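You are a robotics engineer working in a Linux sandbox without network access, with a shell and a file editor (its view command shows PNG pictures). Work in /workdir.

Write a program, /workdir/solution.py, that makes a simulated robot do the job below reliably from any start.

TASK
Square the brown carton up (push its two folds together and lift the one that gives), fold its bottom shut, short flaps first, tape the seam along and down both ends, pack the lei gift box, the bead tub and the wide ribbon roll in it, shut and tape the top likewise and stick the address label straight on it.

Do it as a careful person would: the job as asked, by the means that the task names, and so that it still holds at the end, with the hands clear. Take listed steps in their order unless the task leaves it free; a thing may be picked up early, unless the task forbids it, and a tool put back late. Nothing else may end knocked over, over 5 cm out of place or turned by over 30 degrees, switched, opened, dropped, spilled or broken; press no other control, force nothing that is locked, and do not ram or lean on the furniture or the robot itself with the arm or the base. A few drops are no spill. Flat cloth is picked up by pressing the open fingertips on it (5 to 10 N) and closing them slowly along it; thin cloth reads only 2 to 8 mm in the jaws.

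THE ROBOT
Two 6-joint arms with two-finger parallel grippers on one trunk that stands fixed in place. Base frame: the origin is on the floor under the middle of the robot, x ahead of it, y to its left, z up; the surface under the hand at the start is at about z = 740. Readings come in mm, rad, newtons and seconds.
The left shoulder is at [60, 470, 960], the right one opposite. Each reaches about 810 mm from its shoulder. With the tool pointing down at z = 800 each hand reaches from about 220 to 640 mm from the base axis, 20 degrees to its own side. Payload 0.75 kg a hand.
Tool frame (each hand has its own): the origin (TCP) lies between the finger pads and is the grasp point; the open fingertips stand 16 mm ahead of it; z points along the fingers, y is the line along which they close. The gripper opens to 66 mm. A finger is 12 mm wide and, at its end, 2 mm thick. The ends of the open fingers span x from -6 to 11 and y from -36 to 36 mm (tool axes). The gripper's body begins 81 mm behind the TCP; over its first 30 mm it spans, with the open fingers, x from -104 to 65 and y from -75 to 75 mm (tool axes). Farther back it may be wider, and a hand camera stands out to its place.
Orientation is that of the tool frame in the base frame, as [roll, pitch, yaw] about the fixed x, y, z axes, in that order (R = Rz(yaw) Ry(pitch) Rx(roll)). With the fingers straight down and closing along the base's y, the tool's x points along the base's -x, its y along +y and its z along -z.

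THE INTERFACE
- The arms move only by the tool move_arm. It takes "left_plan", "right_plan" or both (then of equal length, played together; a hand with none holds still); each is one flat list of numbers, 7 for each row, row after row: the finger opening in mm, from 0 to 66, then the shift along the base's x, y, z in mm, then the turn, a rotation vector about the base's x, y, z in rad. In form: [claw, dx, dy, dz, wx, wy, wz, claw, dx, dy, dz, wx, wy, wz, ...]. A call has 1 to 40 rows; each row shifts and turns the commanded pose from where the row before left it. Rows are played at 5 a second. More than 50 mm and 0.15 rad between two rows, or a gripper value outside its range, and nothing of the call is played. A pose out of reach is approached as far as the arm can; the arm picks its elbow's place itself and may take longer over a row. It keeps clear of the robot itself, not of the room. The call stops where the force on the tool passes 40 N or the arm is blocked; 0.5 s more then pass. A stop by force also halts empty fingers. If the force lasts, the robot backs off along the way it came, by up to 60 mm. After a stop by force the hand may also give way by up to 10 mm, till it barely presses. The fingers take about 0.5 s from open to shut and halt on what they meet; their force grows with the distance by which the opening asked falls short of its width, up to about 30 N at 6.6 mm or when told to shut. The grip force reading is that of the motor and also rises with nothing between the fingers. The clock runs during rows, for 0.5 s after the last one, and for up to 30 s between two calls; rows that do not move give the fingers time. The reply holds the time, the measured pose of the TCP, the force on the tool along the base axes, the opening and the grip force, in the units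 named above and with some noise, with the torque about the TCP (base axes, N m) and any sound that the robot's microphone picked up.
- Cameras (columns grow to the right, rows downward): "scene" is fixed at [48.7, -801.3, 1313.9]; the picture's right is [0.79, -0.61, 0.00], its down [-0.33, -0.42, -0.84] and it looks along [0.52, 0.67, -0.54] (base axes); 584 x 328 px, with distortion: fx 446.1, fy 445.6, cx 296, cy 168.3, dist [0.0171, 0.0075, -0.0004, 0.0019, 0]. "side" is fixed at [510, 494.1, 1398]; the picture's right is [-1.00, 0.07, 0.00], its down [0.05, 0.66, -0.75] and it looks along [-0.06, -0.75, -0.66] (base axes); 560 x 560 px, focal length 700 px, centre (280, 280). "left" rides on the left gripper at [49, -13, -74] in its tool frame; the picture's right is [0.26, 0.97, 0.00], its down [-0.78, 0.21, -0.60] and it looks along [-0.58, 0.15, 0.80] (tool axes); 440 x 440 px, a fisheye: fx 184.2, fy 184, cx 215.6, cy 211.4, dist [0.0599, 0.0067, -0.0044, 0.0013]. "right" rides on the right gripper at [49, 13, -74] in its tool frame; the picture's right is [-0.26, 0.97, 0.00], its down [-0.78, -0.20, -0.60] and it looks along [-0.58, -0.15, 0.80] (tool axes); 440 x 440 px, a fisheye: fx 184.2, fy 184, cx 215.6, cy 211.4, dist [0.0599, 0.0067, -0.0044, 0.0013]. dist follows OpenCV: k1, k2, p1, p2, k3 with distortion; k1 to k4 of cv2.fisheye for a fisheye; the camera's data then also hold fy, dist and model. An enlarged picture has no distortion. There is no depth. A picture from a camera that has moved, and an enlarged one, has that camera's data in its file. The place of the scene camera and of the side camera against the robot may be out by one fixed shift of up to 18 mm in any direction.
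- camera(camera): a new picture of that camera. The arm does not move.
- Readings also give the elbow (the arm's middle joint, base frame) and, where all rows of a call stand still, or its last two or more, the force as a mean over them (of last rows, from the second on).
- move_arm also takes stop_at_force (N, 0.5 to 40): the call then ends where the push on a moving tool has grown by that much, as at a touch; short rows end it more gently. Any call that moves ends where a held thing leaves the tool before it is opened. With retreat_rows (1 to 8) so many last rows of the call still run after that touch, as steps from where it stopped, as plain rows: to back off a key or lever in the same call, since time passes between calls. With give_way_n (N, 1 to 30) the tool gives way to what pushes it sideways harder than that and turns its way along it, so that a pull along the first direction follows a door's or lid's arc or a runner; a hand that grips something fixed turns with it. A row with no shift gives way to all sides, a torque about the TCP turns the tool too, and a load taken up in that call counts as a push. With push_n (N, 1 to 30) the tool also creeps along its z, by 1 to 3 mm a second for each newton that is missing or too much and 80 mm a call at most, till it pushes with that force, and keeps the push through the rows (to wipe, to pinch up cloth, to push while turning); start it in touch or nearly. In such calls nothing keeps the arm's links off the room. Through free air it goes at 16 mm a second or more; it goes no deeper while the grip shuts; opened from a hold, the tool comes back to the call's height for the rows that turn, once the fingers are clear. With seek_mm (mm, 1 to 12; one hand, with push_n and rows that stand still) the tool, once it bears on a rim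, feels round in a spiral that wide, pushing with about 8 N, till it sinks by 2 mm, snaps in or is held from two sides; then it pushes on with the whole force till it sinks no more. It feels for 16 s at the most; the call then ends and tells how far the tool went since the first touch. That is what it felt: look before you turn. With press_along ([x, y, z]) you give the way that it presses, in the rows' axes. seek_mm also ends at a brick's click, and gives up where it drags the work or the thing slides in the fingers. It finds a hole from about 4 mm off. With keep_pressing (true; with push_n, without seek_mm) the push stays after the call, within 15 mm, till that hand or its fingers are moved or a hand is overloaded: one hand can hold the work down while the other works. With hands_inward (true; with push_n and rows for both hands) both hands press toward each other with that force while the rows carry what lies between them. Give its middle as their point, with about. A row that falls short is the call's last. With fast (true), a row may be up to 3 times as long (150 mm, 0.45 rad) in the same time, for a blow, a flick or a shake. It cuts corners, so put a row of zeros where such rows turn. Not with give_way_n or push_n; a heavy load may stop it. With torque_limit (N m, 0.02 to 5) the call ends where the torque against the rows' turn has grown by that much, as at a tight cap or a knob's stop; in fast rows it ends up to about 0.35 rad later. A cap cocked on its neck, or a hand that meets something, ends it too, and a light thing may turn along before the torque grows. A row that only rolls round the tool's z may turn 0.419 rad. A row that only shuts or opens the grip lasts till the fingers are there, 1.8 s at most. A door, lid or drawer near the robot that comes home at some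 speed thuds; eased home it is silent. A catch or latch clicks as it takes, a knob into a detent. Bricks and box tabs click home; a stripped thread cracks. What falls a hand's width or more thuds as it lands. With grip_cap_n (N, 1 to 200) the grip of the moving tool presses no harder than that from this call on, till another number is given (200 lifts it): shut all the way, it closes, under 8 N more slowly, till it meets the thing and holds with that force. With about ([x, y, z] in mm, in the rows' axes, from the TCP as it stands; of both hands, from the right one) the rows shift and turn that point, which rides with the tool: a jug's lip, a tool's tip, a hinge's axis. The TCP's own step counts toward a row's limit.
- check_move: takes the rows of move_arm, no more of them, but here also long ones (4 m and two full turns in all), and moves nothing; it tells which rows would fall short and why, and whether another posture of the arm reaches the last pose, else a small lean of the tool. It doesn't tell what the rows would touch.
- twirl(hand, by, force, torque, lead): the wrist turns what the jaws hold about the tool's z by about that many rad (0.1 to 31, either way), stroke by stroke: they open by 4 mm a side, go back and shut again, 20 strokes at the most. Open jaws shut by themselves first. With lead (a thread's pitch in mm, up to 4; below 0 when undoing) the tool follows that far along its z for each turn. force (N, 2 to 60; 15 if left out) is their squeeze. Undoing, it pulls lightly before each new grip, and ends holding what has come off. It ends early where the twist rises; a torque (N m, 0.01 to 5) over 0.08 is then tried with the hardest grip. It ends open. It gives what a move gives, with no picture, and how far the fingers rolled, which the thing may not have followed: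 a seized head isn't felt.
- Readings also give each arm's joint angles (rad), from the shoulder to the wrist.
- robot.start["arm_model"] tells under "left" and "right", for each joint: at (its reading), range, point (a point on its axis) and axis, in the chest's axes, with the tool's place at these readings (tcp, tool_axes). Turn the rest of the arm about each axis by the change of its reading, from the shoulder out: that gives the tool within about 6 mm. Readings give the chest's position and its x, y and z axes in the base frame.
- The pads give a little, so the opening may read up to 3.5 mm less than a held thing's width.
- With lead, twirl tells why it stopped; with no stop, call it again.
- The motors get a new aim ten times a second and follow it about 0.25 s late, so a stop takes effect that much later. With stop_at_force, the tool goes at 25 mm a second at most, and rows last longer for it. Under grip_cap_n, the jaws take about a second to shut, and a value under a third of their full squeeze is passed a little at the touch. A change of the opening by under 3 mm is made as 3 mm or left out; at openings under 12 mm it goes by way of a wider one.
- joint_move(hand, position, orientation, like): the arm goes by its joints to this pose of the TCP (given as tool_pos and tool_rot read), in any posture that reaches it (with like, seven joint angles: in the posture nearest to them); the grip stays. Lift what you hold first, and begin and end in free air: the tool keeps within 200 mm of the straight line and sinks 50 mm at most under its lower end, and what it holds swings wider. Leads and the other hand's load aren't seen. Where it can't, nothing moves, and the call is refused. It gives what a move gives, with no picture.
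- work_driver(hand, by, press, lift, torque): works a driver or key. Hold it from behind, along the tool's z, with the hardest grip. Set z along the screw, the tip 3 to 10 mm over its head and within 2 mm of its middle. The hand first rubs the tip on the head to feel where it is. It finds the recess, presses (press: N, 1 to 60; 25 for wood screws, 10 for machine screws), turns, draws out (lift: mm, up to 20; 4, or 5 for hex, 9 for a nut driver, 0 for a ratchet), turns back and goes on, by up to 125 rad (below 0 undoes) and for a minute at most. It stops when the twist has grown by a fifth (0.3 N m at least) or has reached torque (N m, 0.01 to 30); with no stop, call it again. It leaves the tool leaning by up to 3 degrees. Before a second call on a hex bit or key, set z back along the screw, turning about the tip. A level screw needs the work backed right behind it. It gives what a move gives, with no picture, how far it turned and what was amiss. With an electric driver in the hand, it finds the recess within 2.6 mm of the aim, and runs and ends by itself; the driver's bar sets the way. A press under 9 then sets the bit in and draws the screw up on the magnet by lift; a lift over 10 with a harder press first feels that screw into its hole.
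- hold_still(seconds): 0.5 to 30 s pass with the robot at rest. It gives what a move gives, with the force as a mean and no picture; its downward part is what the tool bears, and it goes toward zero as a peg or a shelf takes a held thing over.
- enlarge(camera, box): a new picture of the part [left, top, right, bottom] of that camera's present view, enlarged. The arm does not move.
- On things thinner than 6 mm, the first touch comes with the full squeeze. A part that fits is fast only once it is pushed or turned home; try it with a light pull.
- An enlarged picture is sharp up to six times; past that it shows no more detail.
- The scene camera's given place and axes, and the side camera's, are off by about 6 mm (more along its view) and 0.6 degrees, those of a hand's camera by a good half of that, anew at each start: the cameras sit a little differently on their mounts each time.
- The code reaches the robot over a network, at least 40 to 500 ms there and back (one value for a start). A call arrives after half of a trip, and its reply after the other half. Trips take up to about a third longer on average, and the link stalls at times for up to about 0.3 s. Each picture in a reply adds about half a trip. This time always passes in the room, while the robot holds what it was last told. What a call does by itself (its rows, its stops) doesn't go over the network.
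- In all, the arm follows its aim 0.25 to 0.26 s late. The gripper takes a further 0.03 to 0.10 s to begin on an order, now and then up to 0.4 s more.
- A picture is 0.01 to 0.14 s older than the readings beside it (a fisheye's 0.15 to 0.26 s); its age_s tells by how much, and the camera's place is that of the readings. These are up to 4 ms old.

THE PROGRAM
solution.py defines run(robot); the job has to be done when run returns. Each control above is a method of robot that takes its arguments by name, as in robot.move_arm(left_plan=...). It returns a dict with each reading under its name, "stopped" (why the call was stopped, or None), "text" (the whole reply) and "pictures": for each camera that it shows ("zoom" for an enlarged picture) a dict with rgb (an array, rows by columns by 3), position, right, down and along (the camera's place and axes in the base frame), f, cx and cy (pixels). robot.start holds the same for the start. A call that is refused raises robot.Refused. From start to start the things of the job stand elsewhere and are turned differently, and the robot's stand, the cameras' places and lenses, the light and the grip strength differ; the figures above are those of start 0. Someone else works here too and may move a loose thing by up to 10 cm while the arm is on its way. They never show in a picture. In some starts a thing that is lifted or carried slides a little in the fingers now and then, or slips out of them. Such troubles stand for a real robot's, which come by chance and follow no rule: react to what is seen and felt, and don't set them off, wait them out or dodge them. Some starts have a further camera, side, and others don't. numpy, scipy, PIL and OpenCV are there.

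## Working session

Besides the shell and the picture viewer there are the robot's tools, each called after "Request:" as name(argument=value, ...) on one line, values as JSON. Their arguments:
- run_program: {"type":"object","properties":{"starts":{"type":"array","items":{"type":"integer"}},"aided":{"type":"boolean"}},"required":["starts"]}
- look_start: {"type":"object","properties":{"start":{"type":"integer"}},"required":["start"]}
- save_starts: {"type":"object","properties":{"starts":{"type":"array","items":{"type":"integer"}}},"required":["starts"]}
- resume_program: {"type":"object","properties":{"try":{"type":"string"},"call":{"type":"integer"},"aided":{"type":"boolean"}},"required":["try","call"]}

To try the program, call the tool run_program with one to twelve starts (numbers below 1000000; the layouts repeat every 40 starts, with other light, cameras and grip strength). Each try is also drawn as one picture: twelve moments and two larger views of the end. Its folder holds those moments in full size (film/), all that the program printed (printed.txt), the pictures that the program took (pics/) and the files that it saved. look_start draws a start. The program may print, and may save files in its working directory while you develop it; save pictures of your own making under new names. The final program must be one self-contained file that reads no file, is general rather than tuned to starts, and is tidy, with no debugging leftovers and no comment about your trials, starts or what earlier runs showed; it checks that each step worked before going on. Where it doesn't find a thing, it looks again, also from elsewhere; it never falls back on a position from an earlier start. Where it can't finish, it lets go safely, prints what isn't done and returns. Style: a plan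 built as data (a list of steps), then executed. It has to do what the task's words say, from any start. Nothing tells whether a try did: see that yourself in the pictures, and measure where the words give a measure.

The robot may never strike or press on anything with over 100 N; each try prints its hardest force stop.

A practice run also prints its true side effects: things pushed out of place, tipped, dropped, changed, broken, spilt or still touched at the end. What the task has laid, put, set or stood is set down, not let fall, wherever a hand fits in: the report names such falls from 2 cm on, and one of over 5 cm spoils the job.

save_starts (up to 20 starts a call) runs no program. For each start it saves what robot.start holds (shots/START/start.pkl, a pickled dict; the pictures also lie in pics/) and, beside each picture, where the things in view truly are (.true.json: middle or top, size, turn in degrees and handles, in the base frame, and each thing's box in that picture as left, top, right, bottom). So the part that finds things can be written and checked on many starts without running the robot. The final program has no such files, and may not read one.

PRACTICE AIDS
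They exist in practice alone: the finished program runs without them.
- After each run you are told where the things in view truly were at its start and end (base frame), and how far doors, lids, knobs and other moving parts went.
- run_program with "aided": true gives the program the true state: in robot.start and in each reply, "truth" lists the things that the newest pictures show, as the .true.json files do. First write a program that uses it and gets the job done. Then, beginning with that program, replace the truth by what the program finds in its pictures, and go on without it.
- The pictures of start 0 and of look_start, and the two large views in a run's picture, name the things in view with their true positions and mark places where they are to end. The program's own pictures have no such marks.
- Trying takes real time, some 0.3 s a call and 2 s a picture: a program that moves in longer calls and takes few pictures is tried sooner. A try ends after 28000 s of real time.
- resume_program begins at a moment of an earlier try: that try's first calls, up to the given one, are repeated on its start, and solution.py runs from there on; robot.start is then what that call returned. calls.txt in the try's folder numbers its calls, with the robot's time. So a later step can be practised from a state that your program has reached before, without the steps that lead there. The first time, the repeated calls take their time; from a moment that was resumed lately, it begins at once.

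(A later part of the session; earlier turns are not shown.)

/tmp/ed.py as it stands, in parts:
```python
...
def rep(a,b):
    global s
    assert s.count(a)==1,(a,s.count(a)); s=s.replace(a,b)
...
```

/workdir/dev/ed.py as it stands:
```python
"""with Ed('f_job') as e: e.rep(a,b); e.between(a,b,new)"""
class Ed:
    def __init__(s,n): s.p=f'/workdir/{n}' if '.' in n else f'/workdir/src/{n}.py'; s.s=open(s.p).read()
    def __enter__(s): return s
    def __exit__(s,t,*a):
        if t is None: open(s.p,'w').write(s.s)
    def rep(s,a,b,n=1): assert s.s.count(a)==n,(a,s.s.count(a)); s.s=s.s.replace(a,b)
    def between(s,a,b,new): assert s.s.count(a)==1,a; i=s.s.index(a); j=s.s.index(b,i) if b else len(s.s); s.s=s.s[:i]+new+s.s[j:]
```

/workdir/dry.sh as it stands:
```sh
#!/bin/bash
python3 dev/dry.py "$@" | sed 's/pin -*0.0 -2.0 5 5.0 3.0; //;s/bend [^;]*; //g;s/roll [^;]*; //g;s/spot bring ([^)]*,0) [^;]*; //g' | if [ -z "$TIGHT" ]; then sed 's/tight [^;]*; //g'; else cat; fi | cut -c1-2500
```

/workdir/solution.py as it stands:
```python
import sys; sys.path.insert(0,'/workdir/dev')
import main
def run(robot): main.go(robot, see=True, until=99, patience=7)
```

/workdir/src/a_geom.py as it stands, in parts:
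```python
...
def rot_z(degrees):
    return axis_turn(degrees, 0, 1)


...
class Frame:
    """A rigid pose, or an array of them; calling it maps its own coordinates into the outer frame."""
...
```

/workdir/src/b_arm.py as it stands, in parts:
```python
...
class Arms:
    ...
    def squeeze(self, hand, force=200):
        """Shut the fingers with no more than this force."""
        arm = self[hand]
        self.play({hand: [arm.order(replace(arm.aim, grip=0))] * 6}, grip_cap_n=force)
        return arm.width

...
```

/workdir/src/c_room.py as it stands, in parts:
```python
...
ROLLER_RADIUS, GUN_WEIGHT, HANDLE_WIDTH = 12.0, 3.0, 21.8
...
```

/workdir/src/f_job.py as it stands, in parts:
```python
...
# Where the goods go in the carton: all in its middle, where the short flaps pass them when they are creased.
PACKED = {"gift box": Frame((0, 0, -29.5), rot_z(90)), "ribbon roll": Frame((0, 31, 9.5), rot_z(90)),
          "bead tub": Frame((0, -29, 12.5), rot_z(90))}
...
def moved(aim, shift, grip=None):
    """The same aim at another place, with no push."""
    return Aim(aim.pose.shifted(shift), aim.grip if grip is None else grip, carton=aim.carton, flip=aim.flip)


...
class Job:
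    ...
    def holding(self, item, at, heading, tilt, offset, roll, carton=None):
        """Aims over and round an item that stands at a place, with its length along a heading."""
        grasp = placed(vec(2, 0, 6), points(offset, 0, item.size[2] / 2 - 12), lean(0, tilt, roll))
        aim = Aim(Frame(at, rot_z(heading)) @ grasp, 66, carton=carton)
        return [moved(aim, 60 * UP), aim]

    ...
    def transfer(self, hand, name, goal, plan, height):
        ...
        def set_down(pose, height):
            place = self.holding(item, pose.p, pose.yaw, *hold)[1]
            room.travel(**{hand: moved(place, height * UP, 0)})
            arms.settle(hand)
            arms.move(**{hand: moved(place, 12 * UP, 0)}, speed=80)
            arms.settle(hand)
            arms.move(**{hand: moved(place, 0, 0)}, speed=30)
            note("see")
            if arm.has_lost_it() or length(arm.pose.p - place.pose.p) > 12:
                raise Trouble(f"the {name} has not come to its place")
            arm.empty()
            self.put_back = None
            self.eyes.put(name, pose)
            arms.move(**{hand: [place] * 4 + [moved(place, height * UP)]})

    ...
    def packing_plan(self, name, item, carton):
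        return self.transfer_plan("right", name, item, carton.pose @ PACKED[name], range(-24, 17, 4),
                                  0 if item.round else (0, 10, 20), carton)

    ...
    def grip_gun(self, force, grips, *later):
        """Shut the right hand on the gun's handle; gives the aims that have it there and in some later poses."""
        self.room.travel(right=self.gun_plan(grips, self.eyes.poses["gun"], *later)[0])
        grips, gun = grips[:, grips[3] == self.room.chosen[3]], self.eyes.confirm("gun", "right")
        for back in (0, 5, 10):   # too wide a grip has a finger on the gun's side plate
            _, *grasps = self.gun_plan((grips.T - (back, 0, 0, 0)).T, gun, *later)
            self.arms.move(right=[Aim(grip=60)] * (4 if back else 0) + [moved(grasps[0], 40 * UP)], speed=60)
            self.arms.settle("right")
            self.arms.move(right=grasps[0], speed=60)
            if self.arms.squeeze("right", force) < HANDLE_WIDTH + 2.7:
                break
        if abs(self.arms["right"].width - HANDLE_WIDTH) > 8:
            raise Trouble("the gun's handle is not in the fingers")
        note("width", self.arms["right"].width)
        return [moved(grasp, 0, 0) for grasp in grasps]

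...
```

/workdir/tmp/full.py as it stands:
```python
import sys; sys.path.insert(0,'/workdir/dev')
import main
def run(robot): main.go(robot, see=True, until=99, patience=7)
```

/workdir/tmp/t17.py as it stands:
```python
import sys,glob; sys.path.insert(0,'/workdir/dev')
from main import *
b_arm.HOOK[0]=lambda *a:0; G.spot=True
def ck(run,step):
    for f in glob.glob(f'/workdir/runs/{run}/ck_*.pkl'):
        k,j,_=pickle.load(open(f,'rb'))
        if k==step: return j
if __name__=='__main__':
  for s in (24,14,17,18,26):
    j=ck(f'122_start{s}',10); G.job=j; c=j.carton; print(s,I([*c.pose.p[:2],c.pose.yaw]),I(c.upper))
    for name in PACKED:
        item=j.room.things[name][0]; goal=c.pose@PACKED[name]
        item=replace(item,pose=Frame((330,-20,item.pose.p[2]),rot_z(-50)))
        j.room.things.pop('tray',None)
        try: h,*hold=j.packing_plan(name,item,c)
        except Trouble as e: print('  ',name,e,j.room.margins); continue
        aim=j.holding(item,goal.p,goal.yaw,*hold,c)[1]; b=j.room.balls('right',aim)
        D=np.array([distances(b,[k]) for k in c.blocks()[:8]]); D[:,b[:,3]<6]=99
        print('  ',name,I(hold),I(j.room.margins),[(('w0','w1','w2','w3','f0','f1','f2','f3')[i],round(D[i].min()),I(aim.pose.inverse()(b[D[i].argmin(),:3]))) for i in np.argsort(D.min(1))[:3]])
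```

View /workdir/runs/122_start24/p0523.png

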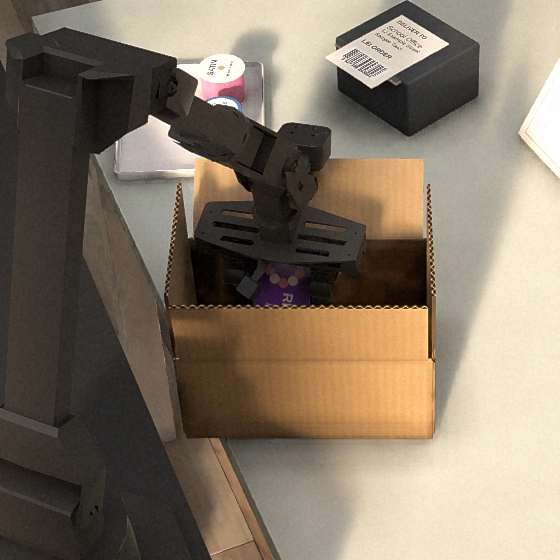

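```bash
cd /workdir && PYTHONPATH=dev python3 - <<'EOF'
from ed import *
with Ed('f_job') as e:
    e.rep('Frame((0, 0, -29.5), rot_z(90))','Frame((0, 0, -26), rot_z(90))')
    e.rep('item.size[2] / 2 - 12), lean','item.size[2] / 2 - 9), lean')
    e.rep('0 if item.round else (0, 10, 20), carton)','0 if item.round else range(0, 21, 4), carton)')
    e.rep('moved(place, 12 * UP, 0)}, speed=80)','moved(place, 26 * UP, 0)}, speed=80)')
EOF
python3 tmp/t17.py | cut -c1-150; sed -n 1,60p dev/dry.py
```

```text
24 (337,-210,-36) (-7,0,-52,1)
   gift box (8,20,0) (70,16,16,-7) [('f2', -1, '(-107,-13,-103)'), ('f0', 8, '(50,0,-85)'), ('w0', 10, '(50,0,-85)')]
   ribbon roll the right arm has no room [92.  22.7 20.5 -8.2]
   bead tub (-24,0,180) (19,58,-2,2) [('f2', 16, '(50,0,-85)'), ('w2', 17, '(50,0,-85)'), ('f0', 21, '(-76,-13,-103)')]
14 (340,-241,-41) (-7,2,-48,4)
   gift box (8,12,0) (72,13,16,0) [('f0', 0, '(50,0,-85)'), ('f2', 0, '(-107,-13,-103)'), ('w0', 3, '(50,0,-85)')]
   ribbon roll (12,0,0) (74,15,16,11) [('f0', 17, '(50,0,-85)'), ('f3', 20, '(-9,66,-90)'), ('f1', 21, '(-9,-66,-90)')]
   bead tub (-20,0,180) (76,44,-1,11) [('f0', 13, '(-76,13,-103)'), ('f3', 19, '(-9,-66,-90)'), ('f1', 21, '(-9,66,-90)')]
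17 (342,-221,-41) (-8,2,-50,1)
   gift box (8,8,0) (73,14,17,-5) [('f0', -4, '(50,0,-85)'), ('w0', -1, '(50,0,-85)'), ('f2', 5, '(-107,13,-103)')]
   ribbon roll (0,0,0) (67,34,17,-4) [('f2', 8, '(-107,-13,-103)'), ('f1', 22, '(9,-66,-90)'), ('w2', 22, '(-12,-46,-35)')]
   bead tub (-12,0,0) (23,44,7,-1) [('f0', -1, '(50,0,-85)'), ('f2', 7, '(-107,13,-103)'), ('f1', 21, '(9,-66,-90)')]
18 (352,-192,-43) (-9,1,-49,-1)
   gift box the right arm has no room [80.6  9.2 -9.5 99. ]
   ribbon roll (-24,0,0) (18,70,1,-8) [('f2', -6, '(-76,13,-103)'), ('w2', 1, '(-17,-49,-50)'), ('f1', 23, '(9,-66,-90)')]
   bead tub (-16,0,0) (15,52,3,-7) [('f2', -5, '(-107,13,-103)'), ('f0', 7, '(50,0,-85)'), ('f1', 23, '(9,-66,-90)')]
26 (342,-179,-44) (-9,-1,-54,3)
   gift box the right arm has no room [67.8 27.7 16.4 -8.5]
   ribbon roll the right arm has no room [101.8  13.3  21.7  -8.1]
   bead tub the right arm has no room [73.3 43.4 17.8 -8. ]
"""the plan on a kinematic stand-in with surveyed layouts"""
from main import *
import glob,multiprocessing as mp
class Mock:
    class Refused(Exception): pass
    def __init__(s,r): s.start=s.r=dict(r,stopped=None); s.r.pop('pictures',0)
    def move_arm(s,**k):
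        for h,a in G.job.arms.arm.items():
            if h+'_plan' not in k and k.get('hand')!=h: continue
            q=a.q-a.offset; P=chain(h,q)[0]; s.r[h+'_tool_pos']=P.p; s.r[h+'_tool_rot']=Rotation.from_matrix(P.R).as_euler('xyz'); s.r[h+'_joint angles']=np.insert(q*JOINT_SIGNS[h],2,0); s.r[h+'_width']=max(a.aim.grip,a.holds)
        s.r['time']+=0.8+max(len(k.get(h+'_plan',[])) for h in HANDS)/35
        return dict(s.r)
    joint_move=move_arm
    def hold_still(s,seconds): s.r['time']+=seconds; return dict(s.r)
def layout(s):
    f=f'/workdir/tmp/lay{s}.pkl'
    if not os.path.exists(f):
        from data import load
        Vs,arms,T=load(f'/workdir/runs/109_start{s}'); b_arm.HOOK[0]=lambda *a:0; j=Job(Mock(Vs[-1].r))
        for h in HANDS: j.arms[h].offset,j.arms[h].camera_error=arms[h].offset,arms[h].camera_error; j.arms[h].rebase()
        assert j.eyes.find_all(Vs); j.gun_home=j.eyes.poses['gun']; j.arms.robot=None; pickle.dump((j,Vs[-1].r),open(f,'wb')); b_arm.HOOK[0]=hook
    return pickle.load(open(f,'rb'))
Eyes.snap=lambda s,*h:[]
Eyes.see_carton=lambda s,v,*a,**k:(s.room.carton,1)
Eyes.sees_tape=lambda s:not(s.look_at(s.room.carton.pose(-50,0,0),320,['left'])+s.look_at(s.room.carton.pose(200,0,0),220,['right'],0,s.room.carton.pose.yaw+150)+(log('cam',I(s.room.carton.pose.inverse()(s.arms['right'].pose(49,13,-74))),I(s.room.chosen)) or []))
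Eyes.sees_label=lambda s,g:not s.look_at(g.p,240,['right'])
_loc=Eyes.locate; Eyes.locate=lambda s,v,*a:_loc(s,v,*a) if v else True
Eyes.confirm=lambda s,n,h:s.poses[n]
Eyes.gun_in_hand=lambda s,o:o
Eyes.feeder_light=lambda s:0.5+0.5*(s.arms['left'].aim.grip>0)
_sq=Arms.squeeze
def sq(s,h,f=200):
    _sq(s,h,f); L=sys._getframe(1).f_locals; return L['item'].size[1] if 'item' in L else 3 if sys._getframe(1).f_code.co_name=='pinch' else HANDLE_WIDTH
Arms.squeeze=sq
_pin=Job.pin_plan
def pin(s,c):
    p,*r=_pin(s,c); return (lambda a,u,f=0,down=0:p(a,u+3*(down==4),f,down),*r)
Job.pin_plan=pin
_order=Arm.order
def order(s,aim):
    q=s.q; o=_order(s,aim); bad=(s.motors<JOINT_RANGE[:,0])|(s.motors>JOINT_RANGE[:,1])
    if (abs(q-s.q).max()>0.5 or bad.any()) and G.__dict__.get('w')!=G.rb.n and sys._getframe(1).f_code.co_name!='swing': G.w=G.rb.n; log('   BAD',s.hand,I(np.degrees(q)),I(np.degrees(s.q)),[f'{f.name}:{f.lineno}' for f in traceback.extract_stack()[-4:-2]])
    return o
Arm.order=order
def one(s):
    d=f'/tmp/dry{s}'; os.makedirs(d,exist_ok=True); os.chdir(d); open('log.txt','w'); G.job=None; j,r=layout(s); G.rb=None; j.eyes.put('leaflet',j.eyes.poses['leaflet'])
    g_plan.print=lambda *a:0
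    go(Mock(r),job=j,first=1,until=int(os.environ.get('UNTIL',99)),patience=0)
    return f'#### {s}\n'+''.join(l.split(' ',1)[-1].strip()+'; ' if '==' not in l else '['+l.split()[2]+'] ' for l in open('log.txt'))
if __name__=='__main__':
    for o in mp.Pool(2).imap(one,sys.argv[1:]): print(o)
```

```bash
cd /workdir; time ./dry.sh 10 30 | cut -c1-1200
```

```text
#### 10
[1] TROUBLE the gun's handle is not in the fingers ['clear_gun:788', 'shift_gun:777', 'grip_gun:747']; ABORT; 
#### 30
[1] TROUBLE the gun's handle is not in the fingers ['clear_gun:788', 'shift_gun:777', 'grip_gun:747']; ABORT; 
real	0m1.153s
user	0m0.899s
sys	0m0.173s
```

```bash
cd /workdir && PYTHONPATH=dev python3 - <<'EOF'
from ed import *
with Ed('f_job') as e:
    e.rep('''            if self.arms.squeeze("right", force) < HANDLE_WIDTH + 2.7:
                break
        if abs(self.arms["right"].width - HANDLE_WIDTH) > 8:''','''            if (width := self.arms.squeeze("right", force)) < HANDLE_WIDTH + 2.7:
                break
        if abs(width - HANDLE_WIDTH) > 8:''')
EOF
time ./dry.sh 10 30 15 20 25 27 39 0 | cut -c1-1100
```

```text
Still running in the background as job /tmp/bash_jobs.1000/6e56c9910d7a (pid 4495).
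```

```bash
cat /tmp/bash_jobs.1000/6e56c9910d7a/stdout /tmp/bash_jobs.1000/6e56c9910d7a/stderr
```

```text
#### 10
[1] width 0; [2] spot bring (425,-220,-102,1) s9.3 15s; [3] spot bring (420,-175,-90,1) s1.1 2s; spot carry (350,-160,-59) s1.3 10s; [4] lag 0.0 0.0; lag 0.0 0.0; [5] spot bring (350,-160,-44,1) s2.2 48s; [6] lag 0.0; [7] width 0; cam (322,-85,169) (106,30,0,220); [8] spot bring (360,-175,-70,1) s0.6 5s; spot carry (380,-175,-70) s1.5 2s; spot carry (380,-175,-70) s1.3 1s; [9] spot bring (360,-170,-44,1) s1.9 5s; [10] [11] spot bring (360,-200,-47,1) s1.2 8s; [12] [13] lag 0.0 0.0; lag 0.0 0.0; [14] [15] lag 0.0; [16] width 0; cam (322,-85,169) (103,30,0,220); [17] light 100.0 50.0; [18] [19] [20] width 0; [21] END t1486 15:17; 
#### 30
[1] width 0; [2] spot bring (465,-210,-98,1) s4.1 20s; [3] spot bring (440,-150,-80,1) s0.4 3s; spot carry (380,-150,-62) s1.5 6s; [4] lag 0.0 0.0; lag 0.0 0.0; [5] spot bring (390,-150,-44,1) s3.7 28s; [6] lag 0.0; BAD right (50,-13,138,33,-6,-31) (50,-16,137,64,-4,-62) ['fold_near_flap:625', 'let_go:166']; [7] width 0; cam (322,-85,169) (106,30,0,220); [8] spot bring (380,-150,-70,1) s0.5 4s; spot carry (380,-200,-70) s2.4 3s; spot carry (380,-200,-70) s2.2 2s; [9] spot bring (390,-240,-41,1) s1.6 7s; [10] spot bring (390,-260,-56,1) s1.2 3s; [11] [12] [13] spot bring (390,-170,-56,1) s1.2 6s; lag 0.0 0.0; lag 0.0 0.0; [14] [15] lag 0.0; [16] width 0; cam (322,-85,169) (94,30,0,220); [17] light 100.0 50.0; [18] [19] [20] width 0; [21] END t1463 15:17; 
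#### 15
[1] width 0; [2] spot bring (485,-190,-110,1) s3.1 13s; [3] spot bring (420,-200,-90,1) s0.7 2s; spot carry (370,-150,-62) s1.3 8s; [4] lag 0.0 0.0; lag 0.0 0.0; [5] spot bring (380,-170,-50,1) s1.7 26s; [6] lag 0.0; [7] width 0; cam (322,-85,169) (100,30,0,220); [8] spot bring (360,-175,-70,1) s0.5 5s; spot carry (380,-225,-70) s1.4 4s; spot carry (380,-225,-70) s1.2 1s; [9] spot bring (380,-230,-38,1) s1.0 5s; [10] spot bring (390,-240,-50,1) s1.0 7s; [11] [12] [13] lag 0.0 0.0; lag 0.0 0.0; [14] spot bring (410,-160,-47,1) s3.3 28s; [15] lag 0.0; [16] width 0; cam (322,-85,169) (103,30,0,220); [17] light 100.0 50.0; [18] [19] [20] width 0; [21] END t1500 15:19; 
#### 20
[1] width 0; [2] spot bring (465,-150,-98,1) s2.3 22s; [3] spot bring (440,-150,-80,1) s0.3 4s; spot carry (350,-170,-56) s1.6 10s; [4] lag 0.0 0.0; lag 0.0 0.0; [5] spot bring (350,-160,-44,1) s2.1 45s; [6] lag 0.0; [7] width 0; cam (322,-85,169) (106,30,0,220); [8] spot bring (340,-125,-70,1) s0.5 5s; spot carry (340,-100,-80) s1.2 3s; spot carry (340,-100,-80) s1.0 1s; [9] spot bring (350,-210,-38,1) s0.4 2s; [10] [11] [12] [13] spot bring (360,-180,-53,1) s1.1 2s; lag 0.0 0.0; lag 0.0 0.0; [14] [15] lag 0.0; [16] width 0; cam (322,-85,169) (97,30,0,220); [17] light 100.0 50.0; [18] [19] [20] width 0; [21] END t1443 15:20; 
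#### 25
[1] width 0; [2] spot bring (460,-200,-110,1) s2.5 21s; [3] spot bring (420,-200,-90,1) s0.8 2s; spot carry (350,-170,-56) s1.6 7s; [4] lag 0.0 0.0; lag 0.0 0.0; [5] spot bring (350,-160,-44,1) s2.2 39s; [6] lag 0.0; [7] width 0; cam (322,-85,169) (106,30,0,220); [8] spot bring (360,-200,-70,1) s0.5 4s; spot carry (360,-225,-80) s1.7 2s; spot carry (360,-225,-80) s1.5 1s; [9] spot bring (340,-230,-38,1) s0.6 3s; [10] spot bring (350,-250,-50,1) s5.8 5s; [11] [12] [13] lag 0.0 0.0; lag 0.0 0.0; [14] spot bring (390,-160,-47,1) s3.0 65s; [15] lag 0.0; [16] width 0; cam (322,-85,169) (103,30,0,220); [17] light 100.0 50.0; [18] [19] [20] width 0; [21] END t1478 15:22; 
#### 27
[1] width 0; [2] spot bring (475,-140,-98,1) s2.2 21s; [3] spot bring (440,-125,-80,1) s0.2 3s; spot carry (350,-170,-56) s1.5 6s; [4] lag 0.0 0.0; lag 0.0 0.0; [5] spot bring (350,-160,-44,1) s2.2 34s; [6] lag 0.0; [7] width 0; cam (322,-85,169) (106,30,0,220); [8] spot bring (360,-125,-70,1) s0.5 4s; spot carry (380,-125,-70) s1.1 3s; spot carry (380,-125,-70) s1.0 1s; [9] spot bring (350,-190,-41,1) s0.4 2s; [10] [11] [12] [13] lag 0.0 0.0; lag 0.0 0.0; [14] spot bring (390,-160,-47,1) s3.0 64s; [15] lag 0.0; [16] width 0; cam (322,-85,169) (103,30,0,220); [17] light 100.0 50.0; [18] [19] [20] width 0; [21] END t1454 15:23; 
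#### 39
[1] width 0; [2] spot bring (430,-280,-102,1) s6.4 12s; [3] spot bring (400,-275,-70,1) s2.4 4s; spot carry (340,-170,-59) s1.5 10s; [4] lag 0.0 0.0; lag 0.0 0.0; [5] spot bring (350,-170,-44,1) s1.1 31s; [6] lag 0.0; [7] width 0; cam (322,-85,169) (106,30,0,220); [8] spot bring (340,-225,-80,1) s0.7 3s; spot carry (340,-275,-80) s2.8 2s; spot carry (340,-275,-80) s2.5 1s; [9] spot bring (350,-180,-44,1) s1.8 5s; [10] [11] spot bring (410,-250,-50,1) s0.1 8s; [12] [13] spot bring (360,-190,-47,1) s1.2 2s; lag 0.0 0.0; lag 0.0 0.0; [14] [15] lag 0.0; [16] width 0; cam (322,-85,169) (103,30,0,220); [17] light 100.0 50.0; [18] [19] [20] width 0; [21] END t1460 15:24; 
#### 0
[1] width 0; [2] spot bring (445,-270,-106,1) s0.0 0s; [3] spot bring (400,-200,-90,1) s3.4 2s; spot carry (350,-170,-56) s1.6 6s; [4] lag 0.0 0.0; lag 0.0 0.0; [5] spot bring (350,-160,-47,1) s1.1 33s; [6] lag 0.0; [7] width 0; cam (322,-85,169) (103,30,0,220); [8] spot bring (340,-200,-80,1) s0.7 3s; spot carry (340,-250,-80) s2.9 4s; spot carry (400,-250,-80) s1.7 2s; [9] spot bring (390,-170,-47,1) s2.4 5s; [10] spot bring (360,-260,-50,1) s1.1 7s; [11] [12] [13] spot bring (370,-180,-50,1) s1.1 3s; lag 0.0 0.0; lag 0.0 0.0; [14] [15] lag 0.0; [16] width 0; cam (322,-85,169) (100,30,0,220); [17] light 100.0 50.0; [18] [19] [20] width 0; [21] END t1462 15:24; 

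real	10m1.076s
user	19m1.683s
sys	0m0.759s
```

```bash
cd /workdir && cp tmp/full.py solution.py && rm -rf tmp/src_123 && cp -r src tmp/src_123
```

```text
(no output)
```

Request:
run_program(starts=[8,10,15,20,25,27,30,31,32,33,34,35], aided=true)

```text
start 8: the program ran to its end; ended at 1826 s after 858 calls; force stops 0; side effects: none; picture: runs/123_start8/film.png
truly, at the start (base frame, mm): brown carton middle [440.0, -115.0, 742.0], turned -101.0 degrees; lei gift box middle [323.0, 182.0, 763.0], turned 85.0 degrees; brown carton inside top [397.0, -106.0, 818.0], turned -101.0 degrees; bead tub middle [392.0, 131.0, 767.0], turned 83.0 degrees; wide ribbon roll middle [402.0, 212.0, 764.0], turned 73.0 degrees; address label middle [503.0, 145.0, 815.0], turned -89.0 degrees; brown carton left bottom flap middle [364.0, -64.0, 748.0], turned to 0.0 degrees (shut 90.0, open 0.0); brown carton front bottom flap middle [353.0, -97.0, 742.0], turned to 0.0 degrees (shut 90.0, open 0.0); brown carton left wall middle [447.0, -81.0, 748.0], turned to 2.0 degrees (shut 90.0, open 0.0); order tray middle [362.0, 177.0, 746.0], turned 83.0 degrees; brown carton back bottom flap middle [324.0, -244.0, 751.0], turned to 0.0 degrees (shut 90.0, open 0.0); brown carton back wall middle [411.0, -262.0, 751.0], turned to 178.0 degrees (shut 90.0, open 0.0); brown carton right bottom flap middle [321.0, -280.0, 744.0], turned to -0.0 degrees (shut 90.0, open 0.0); brown carton left top flap middle [531.0, -97.0, 748.0], turned to 0.0 degrees (shut 90.0, open 0.0); brown carton front top flap middle [527.0, -133.0, 742.0], turned to 0.0 degrees (shut 90.0, open 0.0); label feeder middle [529.0, 146.0, 777.0], turned -89.0 degrees
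truly, at the end (base frame, mm): brown carton middle [380.0, -163.0, 792.0], turned -39.0 degrees; lei gift box middle [336.0, -226.0, 763.0], turned 52.0 degrees; brown carton inside top [332.0, -223.0, 748.0], turned -39.0 degrees; bead tub middle [392.0, 131.0, 767.0], turned 83.0 degrees; wide ribbon roll middle [413.0, -58.0, 760.0], turned 15.0 degrees; address label middle [503.0, 145.0, 815.0], turned -89.0 degrees; brown carton left top flap middle [246.0, -153.0, 877.0], turned to 0.0 degrees (shut 90.0, open 0.0); brown carton back top flap middle [282.0, -289.0, 881.0], turned to -8.6 degrees (shut 90.0, open 0.0); brown carton left wall middle [246.0, -153.0, 792.0], turned to 88.6 degrees (shut 90.0, open 0.0); brown carton front top flap middle [399.0, -140.0, 867.0], turned to -50.4 degrees (shut 90.0, open 0.0); brown carton back wall middle [285.0, -284.0, 792.0], turned to 91.4 degrees (shut 90.0, open 0.0); brown carton right top flap middle [420.0, -295.0, 877.0], turned to -0.1 degrees (shut 90.0, open 0.0); brown carton left bottom flap middle [276.0, -176.0, 746.0], turned to 90.5 degrees (shut 90.0, open 0.0); brown carton back bottom flap middle [310.0, -255.0, 742.0], turned to 90.3 degrees (shut 90.0, open 0.0); brown carton front bottom flap middle [356.0, -193.0, 742.0], turned to 90.3 degrees (shut 90.0, open 0.0); brown carton right wall middle [419.0, -295.0, 792.0], turned to 88.6 degrees (shut 90.0, open 0.0)
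truly, parts that move: brown carton left bottom flap turns from 90 (shut) to 0 (open) degrees: 0 at the start, -0.9 to 155 on the way, 90.5 at the end; brown carton front bottom flap turns from 90 (shut) to 0 (open) degrees: 0 at the start, -7 to 90.5 on the way, 90.3 at the end; brown carton left wall turns from 90 (shut) to 0 (open) degrees: 2 at the start, 2 to 127.6 on the way, 88.6 at the end; brown carton back bottom flap turns from 90 (shut) to 0 (open) degrees: 0 at the start, -12 to 90.4 on the way, 90.3 at the end; brown carton back wall turns from 90 (shut) to 0 (open) degrees: 178 at the start, 52.4 to 178 on the way, 91.4 at the end; brown carton right bottom flap turns from 90 (shut) to 0 (open) degrees: -0 at the start, -0 to 154.4 on the way, 90.3 at the end; brown carton left top flap turns from 90 (shut) to 0 (open) degrees: 0 at the start, 0 to 0 on the way, 0 at the end; brown carton front top flap turns from 90 (shut) to 0 (open) degrees: 0 at the start, -88.2 to 3.1 on the way, -50.4 at the end

start 10: the program ran to its end; ended at 2199 s after 938 calls; force stops 0; side effects: none; picture: runs/123_start10/film.png
truly, at the start (base frame, mm): brown carton middle [349.0, -134.0, 742.0], turned -63.0 degrees; lei gift box middle [300.0, 196.0, 763.0], turned 84.0 degrees; brown carton inside top [310.0, -154.0, 818.0], turned -63.0 degrees; bead tub middle [368.0, 143.0, 767.0], turned 82.0 degrees; wide ribbon roll middle [380.0, 224.0, 764.0], turned 72.0 degrees; address label middle [524.0, 61.0, 815.0], turned -104.0 degrees; brown carton left bottom flap middle [258.0, -142.0, 748.0], turned to 0.0 degrees (shut 90.0, open 0.0); brown carton left wall middle [333.0, -103.0, 748.0], turned to 2.0 degrees (shut 90.0,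 open 0.0); brown carton front bottom flap middle [270.0, -175.0, 742.0], turned to 0.0 degrees (shut 90.0, open 0.0); order tray middle [340.0, 190.0, 746.0], turned 82.0 degrees; brown carton back bottom flap middle [340.0, -308.0, 751.0], turned to 0.0 degrees (shut 90.0, open 0.0); brown carton left top flap middle [408.0, -63.0, 748.0], turned to 0.0 degrees (shut 90.0, open 0.0); brown carton back wall middle [418.0, -267.0, 751.0], turned to 178.0 degrees (shut 90.0, open 0.0); brown carton front top flap middle [428.0, -93.0, 742.0], turned to 0.0 degrees (shut 90.0, open 0.0); brown carton right bottom flap middle [359.0, -337.0, 744.0], turned to -0.0 degrees (shut 90.0, open 0.0); brown carton right wall middle [435.0, -298.0, 744.0], turned to 2.0 degrees (shut 90.0, open 0.0)
truly, at the end (base frame, mm): brown carton middle [395.0, -133.0, 792.0], turned -50.0 degrees; lei gift box middle [339.0, -184.0, 762.0], turned 41.0 degrees; brown carton inside top [336.0, -182.0, 748.0], turned -50.0 degrees; bead tub middle [316.0, -206.0, 804.0], turned -75.0 degrees; wide ribbon roll middle [363.0, -164.0, 801.0], turned -55.0 degrees; address label middle [364.0, -153.0, 845.0], turned -139.0 degrees; red tape gun middle [405.0, -611.0, 769.0], turned 2.0 degrees; brown carton right top flap middle [384.0, -242.0, 837.0], turned to 93.6 degrees (shut 90.0, open 0.0); brown carton right wall middle [409.0, -270.0, 792.0], turned to 88.1 degrees (shut 90.0, open 0.0); order tray middle [340.0, 190.0, 746.0], turned 82.0 degrees; brown carton back top flap middle [310.0, -211.0, 843.0], turned to 90.3 degrees (shut 90.0, open 0.0); brown carton back wall middle [280.0, -235.0, 792.0], turned to 91.9 degrees (shut 90.0, open 0.0); brown carton right bottom flap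 middle [384.0, -242.0, 746.0], turned to 91.0 degrees (shut 90.0, open 0.0); brown carton front top flap middle [366.0, -158.0, 843.0], turned to 90.5 degrees (shut 90.0, open 0.0); brown carton back bottom flap middle [310.0, -211.0, 742.0], turned to 90.0 degrees (shut 90.0, open 0.0); brown carton left top flap middle [291.0, -127.0, 836.0], turned to 95.0 degrees (shut 90.0, open 0.0)
truly, parts that move: brown carton left bottom flap turns from 90 (shut) to 0 (open) degrees: 0 at the start, -9.2 to 153.2 on the way, 89.7 at the end; brown carton left wall turns from 90 (shut) to 0 (open) degrees: 2 at the start, 2 to 133.7 on the way, 88.1 at the end; brown carton front bottom flap turns from 90 (shut) to 0 (open) degrees: 0 at the start, -5.1 to 90.5 on the way, 90 at the end; brown carton back bottom flap turns from 90 (shut) to 0 (open) degrees: 0 at the start, -6.8 to 90.5 on the way, 90 at the end; brown carton left top flap turns from 90 (shut) to 0 (open) degrees: 0 at the start, 0 to 157.4 on the way, 95 at the end; brown carton back wall turns from 90 (shut) to 0 (open) degrees: 178 at the start, 46.3 to 178 on the way, 91.9 at the end; brown carton front top flap turns from 90 (shut) to 0 (open) degrees: 0 at the start, -88.9 to 90.5 on the way, 90.5 at the end; brown carton right bottom flap turns from 90 (shut) to 0 (open) degrees: -0 at the start, -1.5 to 157.6 on the way, 91 at the end

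start 15: the program ran to its end; ended at 2353 s after 977 calls; force stops 1, the hardest at 40 N; side effects: none; picture: runs/123_start15/film.png
truly, at the start (base frame, mm): brown carton middle [503.0, -167.0, 742.0], turned -112.0 degrees; lei gift box middle [456.0, 150.0, 763.0], turned -86.0 degrees; brown carton inside top [462.0, -151.0, 818.0], turned -112.0 degrees; bead tub middle [380.0, 190.0, 767.0], turned -88.0 degrees; wide ribbon roll middle [382.0, 108.0, 764.0], turned -98.0 degrees; address label middle [589.0, 95.0, 815.0], turned -80.0 degrees; brown carton front bottom flap middle [421.0, -134.0, 742.0], turned to 0.0 degrees (shut 90.0, open 0.0); brown carton left bottom flap middle [437.0, -103.0, 748.0], turned to 0.0 degrees (shut 90.0, open 0.0); order tray middle [416.0, 149.0, 746.0], turned -88.0 degrees; brown carton back bottom flap middle [365.0, -273.0, 751.0], turned to 0.0 degrees (shut 90.0, open 0.0); brown carton right bottom flap middle [356.0, -307.0, 744.0], turned to -0.0 degrees (shut 90.0, open 0.0); brown carton left wall middle [516.0, -134.0, 748.0], turned to 2.0 degrees (shut 90.0, open 0.0); brown carton back wall middle [448.0, -306.0, 751.0], turned to 178.0 degrees (shut 90.0, open 0.0); brown carton right wall middle [434.0, -339.0, 744.0], turned to 2.0 degrees (shut 90.0, open 0.0); label feeder middle [614.0, 100.0, 777.0], turned -80.0 degrees; brown carton left top flap middle [595.0, -166.0, 748.0], turned to 0.0 degrees (shut 90.0, open 0.0)
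truly, at the end (base frame, mm): brown carton middle [433.0, -108.0, 792.0], turned -50.0 degrees; lei gift box middle [375.0, -164.0, 762.0], turned -139.0 degrees; brown carton inside top [374.0, -158.0, 748.0], turned -50.0 degrees; bead tub middle [353.0, -186.0, 804.0], turned 88.0 degrees; wide ribbon roll middle [399.0, -145.0, 801.0], turned -132.0 degrees; address label middle [399.0, -133.0, 845.0], turned -140.0 degrees; red tape gun middle [512.0, -504.0, 769.0], turned -25.0 degrees; brown carton right top flap middle [422.0, -218.0, 836.0], turned to 94.2 degrees (shut 90.0, open 0.0); order tray middle [416.0, 149.0, 746.0], turned -88.0 degrees; brown carton right wall middle [448.0, -246.0, 792.0], turned to 87.4 degrees (shut 90.0, open 0.0); brown carton back top flap middle [349.0, -188.0, 843.0], turned to 90.4 degrees (shut 90.0, open 0.0); brown carton back wall middle [319.0, -212.0, 792.0], turned to 92.6 degrees (shut 90.0, open 0.0); brown carton right bottom flap middle [422.0, -218.0, 746.0], turned to 89.8 degrees (shut 90.0, open 0.0); brown carton front top flap middle [403.0, -133.0, 843.0], turned to 90.4 degrees (shut 90.0, open 0.0); brown carton back bottom flap middle [349.0, -188.0, 742.0], turned to 90.0 degrees (shut 90.0, open 0.0); label feeder middle [615.0, 100.0, 777.0], turned -79.0 degrees
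truly, parts that move: brown carton front bottom flap turns from 90 (shut) to 0 (open) degrees: 0 at the start, -5.8 to 90.4 on the way, 90 at the end; brown carton left bottom flap turns from 90 (shut) to 0 (open) degrees: 0 at the start, -0.1 to 154.7 on the way, 89.7 at the end; brown carton back bottom flap turns from 90 (shut) to 0 (open) degrees: 0 at the start, -8.6 to 90.4 on the way, 90 at the end; brown carton right bottom flap turns from 90 (shut) to 0 (open) degrees: -0 at the start, -0 to 156.3 on the way, 89.8 at the end; brown carton left wall turns from 90 (shut) to 0 (open) degrees: 2 at the start, 2 to 131.3 on the way, 87.4 at the end; brown carton back wall turns from 90 (shut) to 0 (open) degrees: 178 at the start, 48.7 to 178 on the way, 92.6 at the end; brown carton right wall turns from 90 (shut) to 0 (open) degrees: 2 at the start, 2 to 131.3 on the way, 87.4 at the end; brown carton left top flap turns from 90 (shut) to 0 (open) degrees: 0 at the start, 0 to 158.3 on the way, 95.2 at the end

start 20: the program ran to its end; ended at 2795 s after 1451 calls; force stops 0; side effects: order label is still touched; picture: runs/123_start20/film.png
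truly, at the start (base frame, mm): brown carton middle [377.0, -53.0, 742.0], turned -80.0 degrees; lei gift box middle [338.0, 321.0, 763.0], turned 10.0 degrees; brown carton inside top [333.0, -61.0, 818.0], turned -80.0 degrees; bead tub middle [307.0, 241.0, 767.0], turned 8.0 degrees; wide ribbon roll middle [388.0, 253.0, 764.0], turned -2.0 degrees; address label middle [502.0, 163.0, 815.0], turned -86.0 degrees; order tray middle [344.0, 282.0, 746.0], turned 8.0 degrees; brown carton left bottom flap middle [287.0, -33.0, 748.0], turned to 0.0 degrees (shut 90.0, open 0.0); brown carton front bottom flap middle [289.0, -68.0, 742.0], turned to 0.0 degrees (shut 90.0, open 0.0); brown carton left wall middle [371.0, -18.0, 748.0], turned to 2.0 degrees (shut 90.0, open 0.0); brown carton back bottom flap middle [315.0, -216.0, 751.0], turned to 0.0 degrees (shut 90.0, open 0.0); brown carton back wall middle [402.0, -201.0, 751.0], turned to 178.0 degrees (shut 90.0, open 0.0); label feeder middle [527.0, 165.0, 777.0], turned -86.0 degrees; brown carton left top flap middle [454.0, -4.0, 748.0], turned to 0.0 degrees (shut 90.0, open 0.0); brown carton front top flap middle [464.0, -38.0, 742.0], turned to 0.0 degrees (shut 90.0, open 0.0); brown carton right bottom flap middle [324.0, -250.0, 744.0], turned to -0.0 degrees (shut 90.0, open 0.0)
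truly, at the end (base frame, mm): brown carton middle [420.0, -87.0, 792.0], turned -43.0 degrees; lei gift box middle [369.0, -157.0, 764.0], turned 54.0 degrees; brown carton inside top [367.0, -143.0, 748.0], turned -43.0 degrees; bead tub middle [343.0, -164.0, 805.0], turned -140.0 degrees; wide ribbon roll middle [386.0, -121.0, 803.0], turned -179.0 degrees; address label middle [381.0, 161.0, 891.0], turned -86.0 degrees; order tray middle [344.0, 282.0, 746.0], turned 8.0 degrees; label feeder middle [527.0, 165.0, 777.0], turned -86.0 degrees; brown carton left wall middle [286.0, -67.0, 792.0], turned to 88.9 degrees (shut 90.0, open 0.0); brown carton left top flap middle [315.0, -93.0, 837.0], turned to 93.4 degrees (shut 90.0, open 0.0); brown carton front top flap middle [394.0, -115.0, 843.0], turned to 90.5 degrees (shut 90.0, open 0.0); brown carton left bottom flap middle [315.0, -93.0, 745.0], turned to 89.7 degrees (shut 90.0, open 0.0); red tape gun middle [422.0, -682.0, 769.0], turned -3.0 degrees; brown carton right top flap middle [422.0, -195.0, 838.0], turned to 92.2 degrees (shut 90.0, open 0.0); brown carton right wall middle [450.0, -220.0, 792.0], turned to 88.9 degrees (shut 90.0, open 0.0); brown carton front bottom flap middle [394.0, -115.0, 742.0], turned to 90.0 degrees (shut 90.0, open 0.0)
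truly, parts that move: brown carton left bottom flap turns from 90 (shut) to 0 (open) degrees: 0 at the start, 0 to 150.8 on the way, 89.7 at the end; brown carton front bottom flap turns from 90 (shut) to 0 (open) degrees: 0 at the start, -5.4 to 90.5 on the way, 90 at the end; brown carton left wall turns from 90 (shut) to 0 (open) degrees: 2 at the start, 2 to 127.6 on the way, 88.9 at the end; brown carton back bottom flap turns from 90 (shut) to 0 (open) degrees: 0 at the start, -9.9 to 90.5 on the way, 90 at the end; brown carton back wall turns from 90 (shut) to 0 (open) degrees: 178 at the start, 52.4 to 178 on the way, 91.1 at the end; brown carton left top flap turns from 90 (shut) to 0 (open) degrees: 0 at the start, 0 to 158.4 on the way, 93.4 at the end; brown carton front top flap turns from 90 (shut) to 0 (open) degrees: 0 at the start, -88.2 to 90.5 on the way, 90.5 at the end; brown carton right bottom flap turns from 90 (shut) to 0 (open) degrees: -0 at the start, -0 to 155 on the way, 89.7 at the end

start 25: the program ran to its end; ended at 1852 s after 833 calls; force stops 0; side effects: none; picture: runs/123_start25/film.png
truly, at the start (base frame, mm): brown carton middle [460.0, -145.0, 742.0], turned -130.0 degrees; lei gift box middle [410.0, 142.0, 763.0], turned -77.0 degrees; brown carton inside top [425.0, -117.0, 818.0], turned -130.0 degrees; bead tub middle [329.0, 169.0, 767.0], turned -79.0 degrees; wide ribbon roll middle [344.0, 89.0, 764.0], turned -89.0 degrees; address label middle [546.0, 100.0, 815.0], turned -88.0 degrees; brown carton front bottom flap middle [391.0, -88.0, 742.0], turned to 0.0 degrees (shut 90.0, open 0.0); brown carton back bottom flap middle [296.0, -204.0, 751.0], turned to 0.0 degrees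 (shut 90.0, open 0.0); brown carton back wall middle [364.0, -261.0, 751.0], turned to 178.0 degrees (shut 90.0, open 0.0); brown carton left bottom flap middle [417.0, -64.0, 748.0], turned to 0.0 degrees (shut 90.0, open 0.0); order tray middle [371.0, 135.0, 746.0], turned -79.0 degrees; brown carton left wall middle [482.0, -118.0, 748.0], turned to 2.0 degrees (shut 90.0, open 0.0); brown carton right bottom flap middle [276.0, -234.0, 744.0], turned to -0.0 degrees (shut 90.0, open 0.0); brown carton right wall middle [342.0, -288.0, 744.0], turned to 2.0 degrees (shut 90.0, open 0.0); brown carton front top flap middle [528.0, -202.0, 742.0], turned to 0.0 degrees (shut 90.0, open 0.0); brown carton back top flap middle [433.0, -317.0, 751.0], turned to 0.0 degrees (shut 90.0, open 0.0)
truly, at the end (base frame, mm): brown carton middle [418.0, -133.0, 792.0], turned -54.0 degrees; lei gift box middle [355.0, -180.0, 763.0], turned -144.0 degrees; brown carton inside top [356.0, -178.0, 748.0], turned -54.0 degrees; bead tub middle [333.0, -197.0, 804.0], turned 122.0 degrees; wide ribbon roll middle [379.0, -162.0, 802.0], turned -113.0 degrees; address label middle [383.0, -161.0, 845.0], turned -145.0 degrees; red tape gun middle [436.0, -545.0, 769.0], turned 9.0 degrees; brown carton right top flap middle [399.0, -239.0, 837.0], turned to 93.9 degrees (shut 90.0, open 0.0); brown carton right wall middle [421.0, -270.0, 792.0], turned to 89.1 degrees (shut 90.0, open 0.0); brown carton back top flap middle [325.0, -202.0, 843.0], turned to 90.5 degrees (shut 90.0, open 0.0); order tray middle [371.0, 135.0, 746.0], turned -79.0 degrees; brown carton back wall middle [294.0, -225.0, 792.0], turned to 90.9 degrees (shut 90.0, open 0.0); brown carton front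 top flap middle [387.0, -156.0, 843.0], turned to 90.5 degrees (shut 90.0, open 0.0); brown carton back bottom flap middle [325.0, -202.0, 742.0], turned to 90.0 degrees (shut 90.0, open 0.0); label feeder middle [572.0, 101.0, 777.0], turned -88.0 degrees; brown carton left top flap middle [314.0, -119.0, 837.0], turned to 93.3 degrees (shut 90.0, open 0.0)
truly, parts that move: brown carton front bottom flap turns from 90 (shut) to 0 (open) degrees: 0 at the start, -4.8 to 90.5 on the way, 90 at the end; brown carton back bottom flap turns from 90 (shut) to 0 (open) degrees: 0 at the start, -9.7 to 90.5 on the way, 90 at the end; brown carton back wall turns from 90 (shut) to 0 (open) degrees: 178 at the start, 49.4 to 178 on the way, 90.9 at the end; brown carton left bottom flap turns from 90 (shut) to 0 (open) degrees: 0 at the start, -0.3 to 155.3 on the way, 90 at the end; brown carton left wall turns from 90 (shut) to 0 (open) degrees: 2 at the start, 2 to 130.6 on the way, 89.1 at the end; brown carton right bottom flap turns from 90 (shut) to 0 (open) degrees: -0 at the start, -0 to 154.4 on the way, 89.7 at the end; brown carton right wall turns from 90 (shut) to 0 (open) degrees: 2 at the start, 2 to 130.6 on the way, 89.1 at the end; brown carton front top flap turns from 90 (shut) to 0 (open) degrees: 0 at the start, -88.8 to 90.6 on the way, 90.5 at the end

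start 27: the program ran to its end; ended at 1799 s after 856 calls; force stops 0; side effects: none; picture: runs/123_start27/film.png
truly, at the start (base frame, mm): brown carton middle [371.0, -58.0, 742.0], turned -95.0 degrees; lei gift box middle [323.0, 218.0, 763.0], turned 171.0 degrees; brown carton inside top [326.0, -54.0, 818.0], turned -95.0 degrees; bead tub middle [378.0, 284.0, 767.0], turned 169.0 degrees; wide ribbon roll middle [297.0, 299.0, 764.0], turned 159.0 degrees; address label middle [531.0, 171.0, 815.0], turned -62.0 degrees; order tray middle [330.0, 257.0, 746.0], turned 169.0 degrees; brown carton left bottom flap middle [289.0, -16.0, 748.0], turned to 0.0 degrees (shut 90.0, open 0.0); brown carton front bottom flap middle [282.0, -50.0, 742.0], turned to 0.0 degrees (shut 90.0, open 0.0); brown carton left wall middle [374.0, -23.0, 748.0], turned to 2.0 degrees (shut 90.0, open 0.0); label feeder middle [554.0, 183.0, 777.0], turned -62.0 degrees; brown carton back bottom flap middle [270.0, -200.0, 751.0], turned to 0.0 degrees (shut 90.0, open 0.0); brown carton back wall middle [359.0, -207.0, 751.0], turned to 178.0 degrees (shut 90.0, open 0.0); brown carton right bottom flap middle [271.0, -235.0, 744.0], turned to -0.0 degrees (shut 90.0, open 0.0); brown carton left top flap middle [458.0, -29.0, 748.0], turned to 0.0 degrees (shut 90.0, open 0.0); brown carton front top flap middle [459.0, -65.0, 742.0], turned to 0.0 degrees (shut 90.0, open 0.0)
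truly, at the end (base frame, mm): brown carton middle [435.0, -104.0, 792.0], turned -46.0 degrees; lei gift box middle [382.0, -161.0, 763.0], turned -134.0 degrees; brown carton inside top [380.0, -158.0, 748.0], turned -46.0 degrees; bead tub middle [361.0, -181.0, 804.0], turned 19.0 degrees; wide ribbon roll middle [403.0, -139.0, 801.0], turned 115.0 degrees; address label middle [410.0, -135.0, 845.0], turned -136.0 degrees; red tape gun middle [382.0, -407.0, 769.0], turned 3.0 degrees; order tray middle [330.0, 257.0, 746.0], turned 169.0 degrees; brown carton right top flap middle [432.0, -213.0, 838.0], turned to 91.7 degrees (shut 90.0, open 0.0); brown carton back top flap middle [355.0, -188.0, 843.0], turned to 90.2 degrees (shut 90.0, open 0.0); brown carton right wall middle [459.0, -240.0, 792.0], turned to 88.3 degrees (shut 90.0, open 0.0); label feeder middle [554.0, 183.0, 777.0], turned -62.0 degrees; brown carton back wall middle [327.0, -214.0, 792.0], turned to 91.7 degrees (shut 90.0, open 0.0); brown carton right bottom flap middle [432.0, -213.0, 746.0], turned to 89.9 degrees (shut 90.0, open 0.0); brown carton front top flap middle [407.0, -131.0, 843.0], turned to 90.4 degrees (shut 90.0, open 0.0); brown carton back bottom flap middle [355.0, -188.0, 742.0], turned to 90.0 degrees (shut 90.0, open 0.0)
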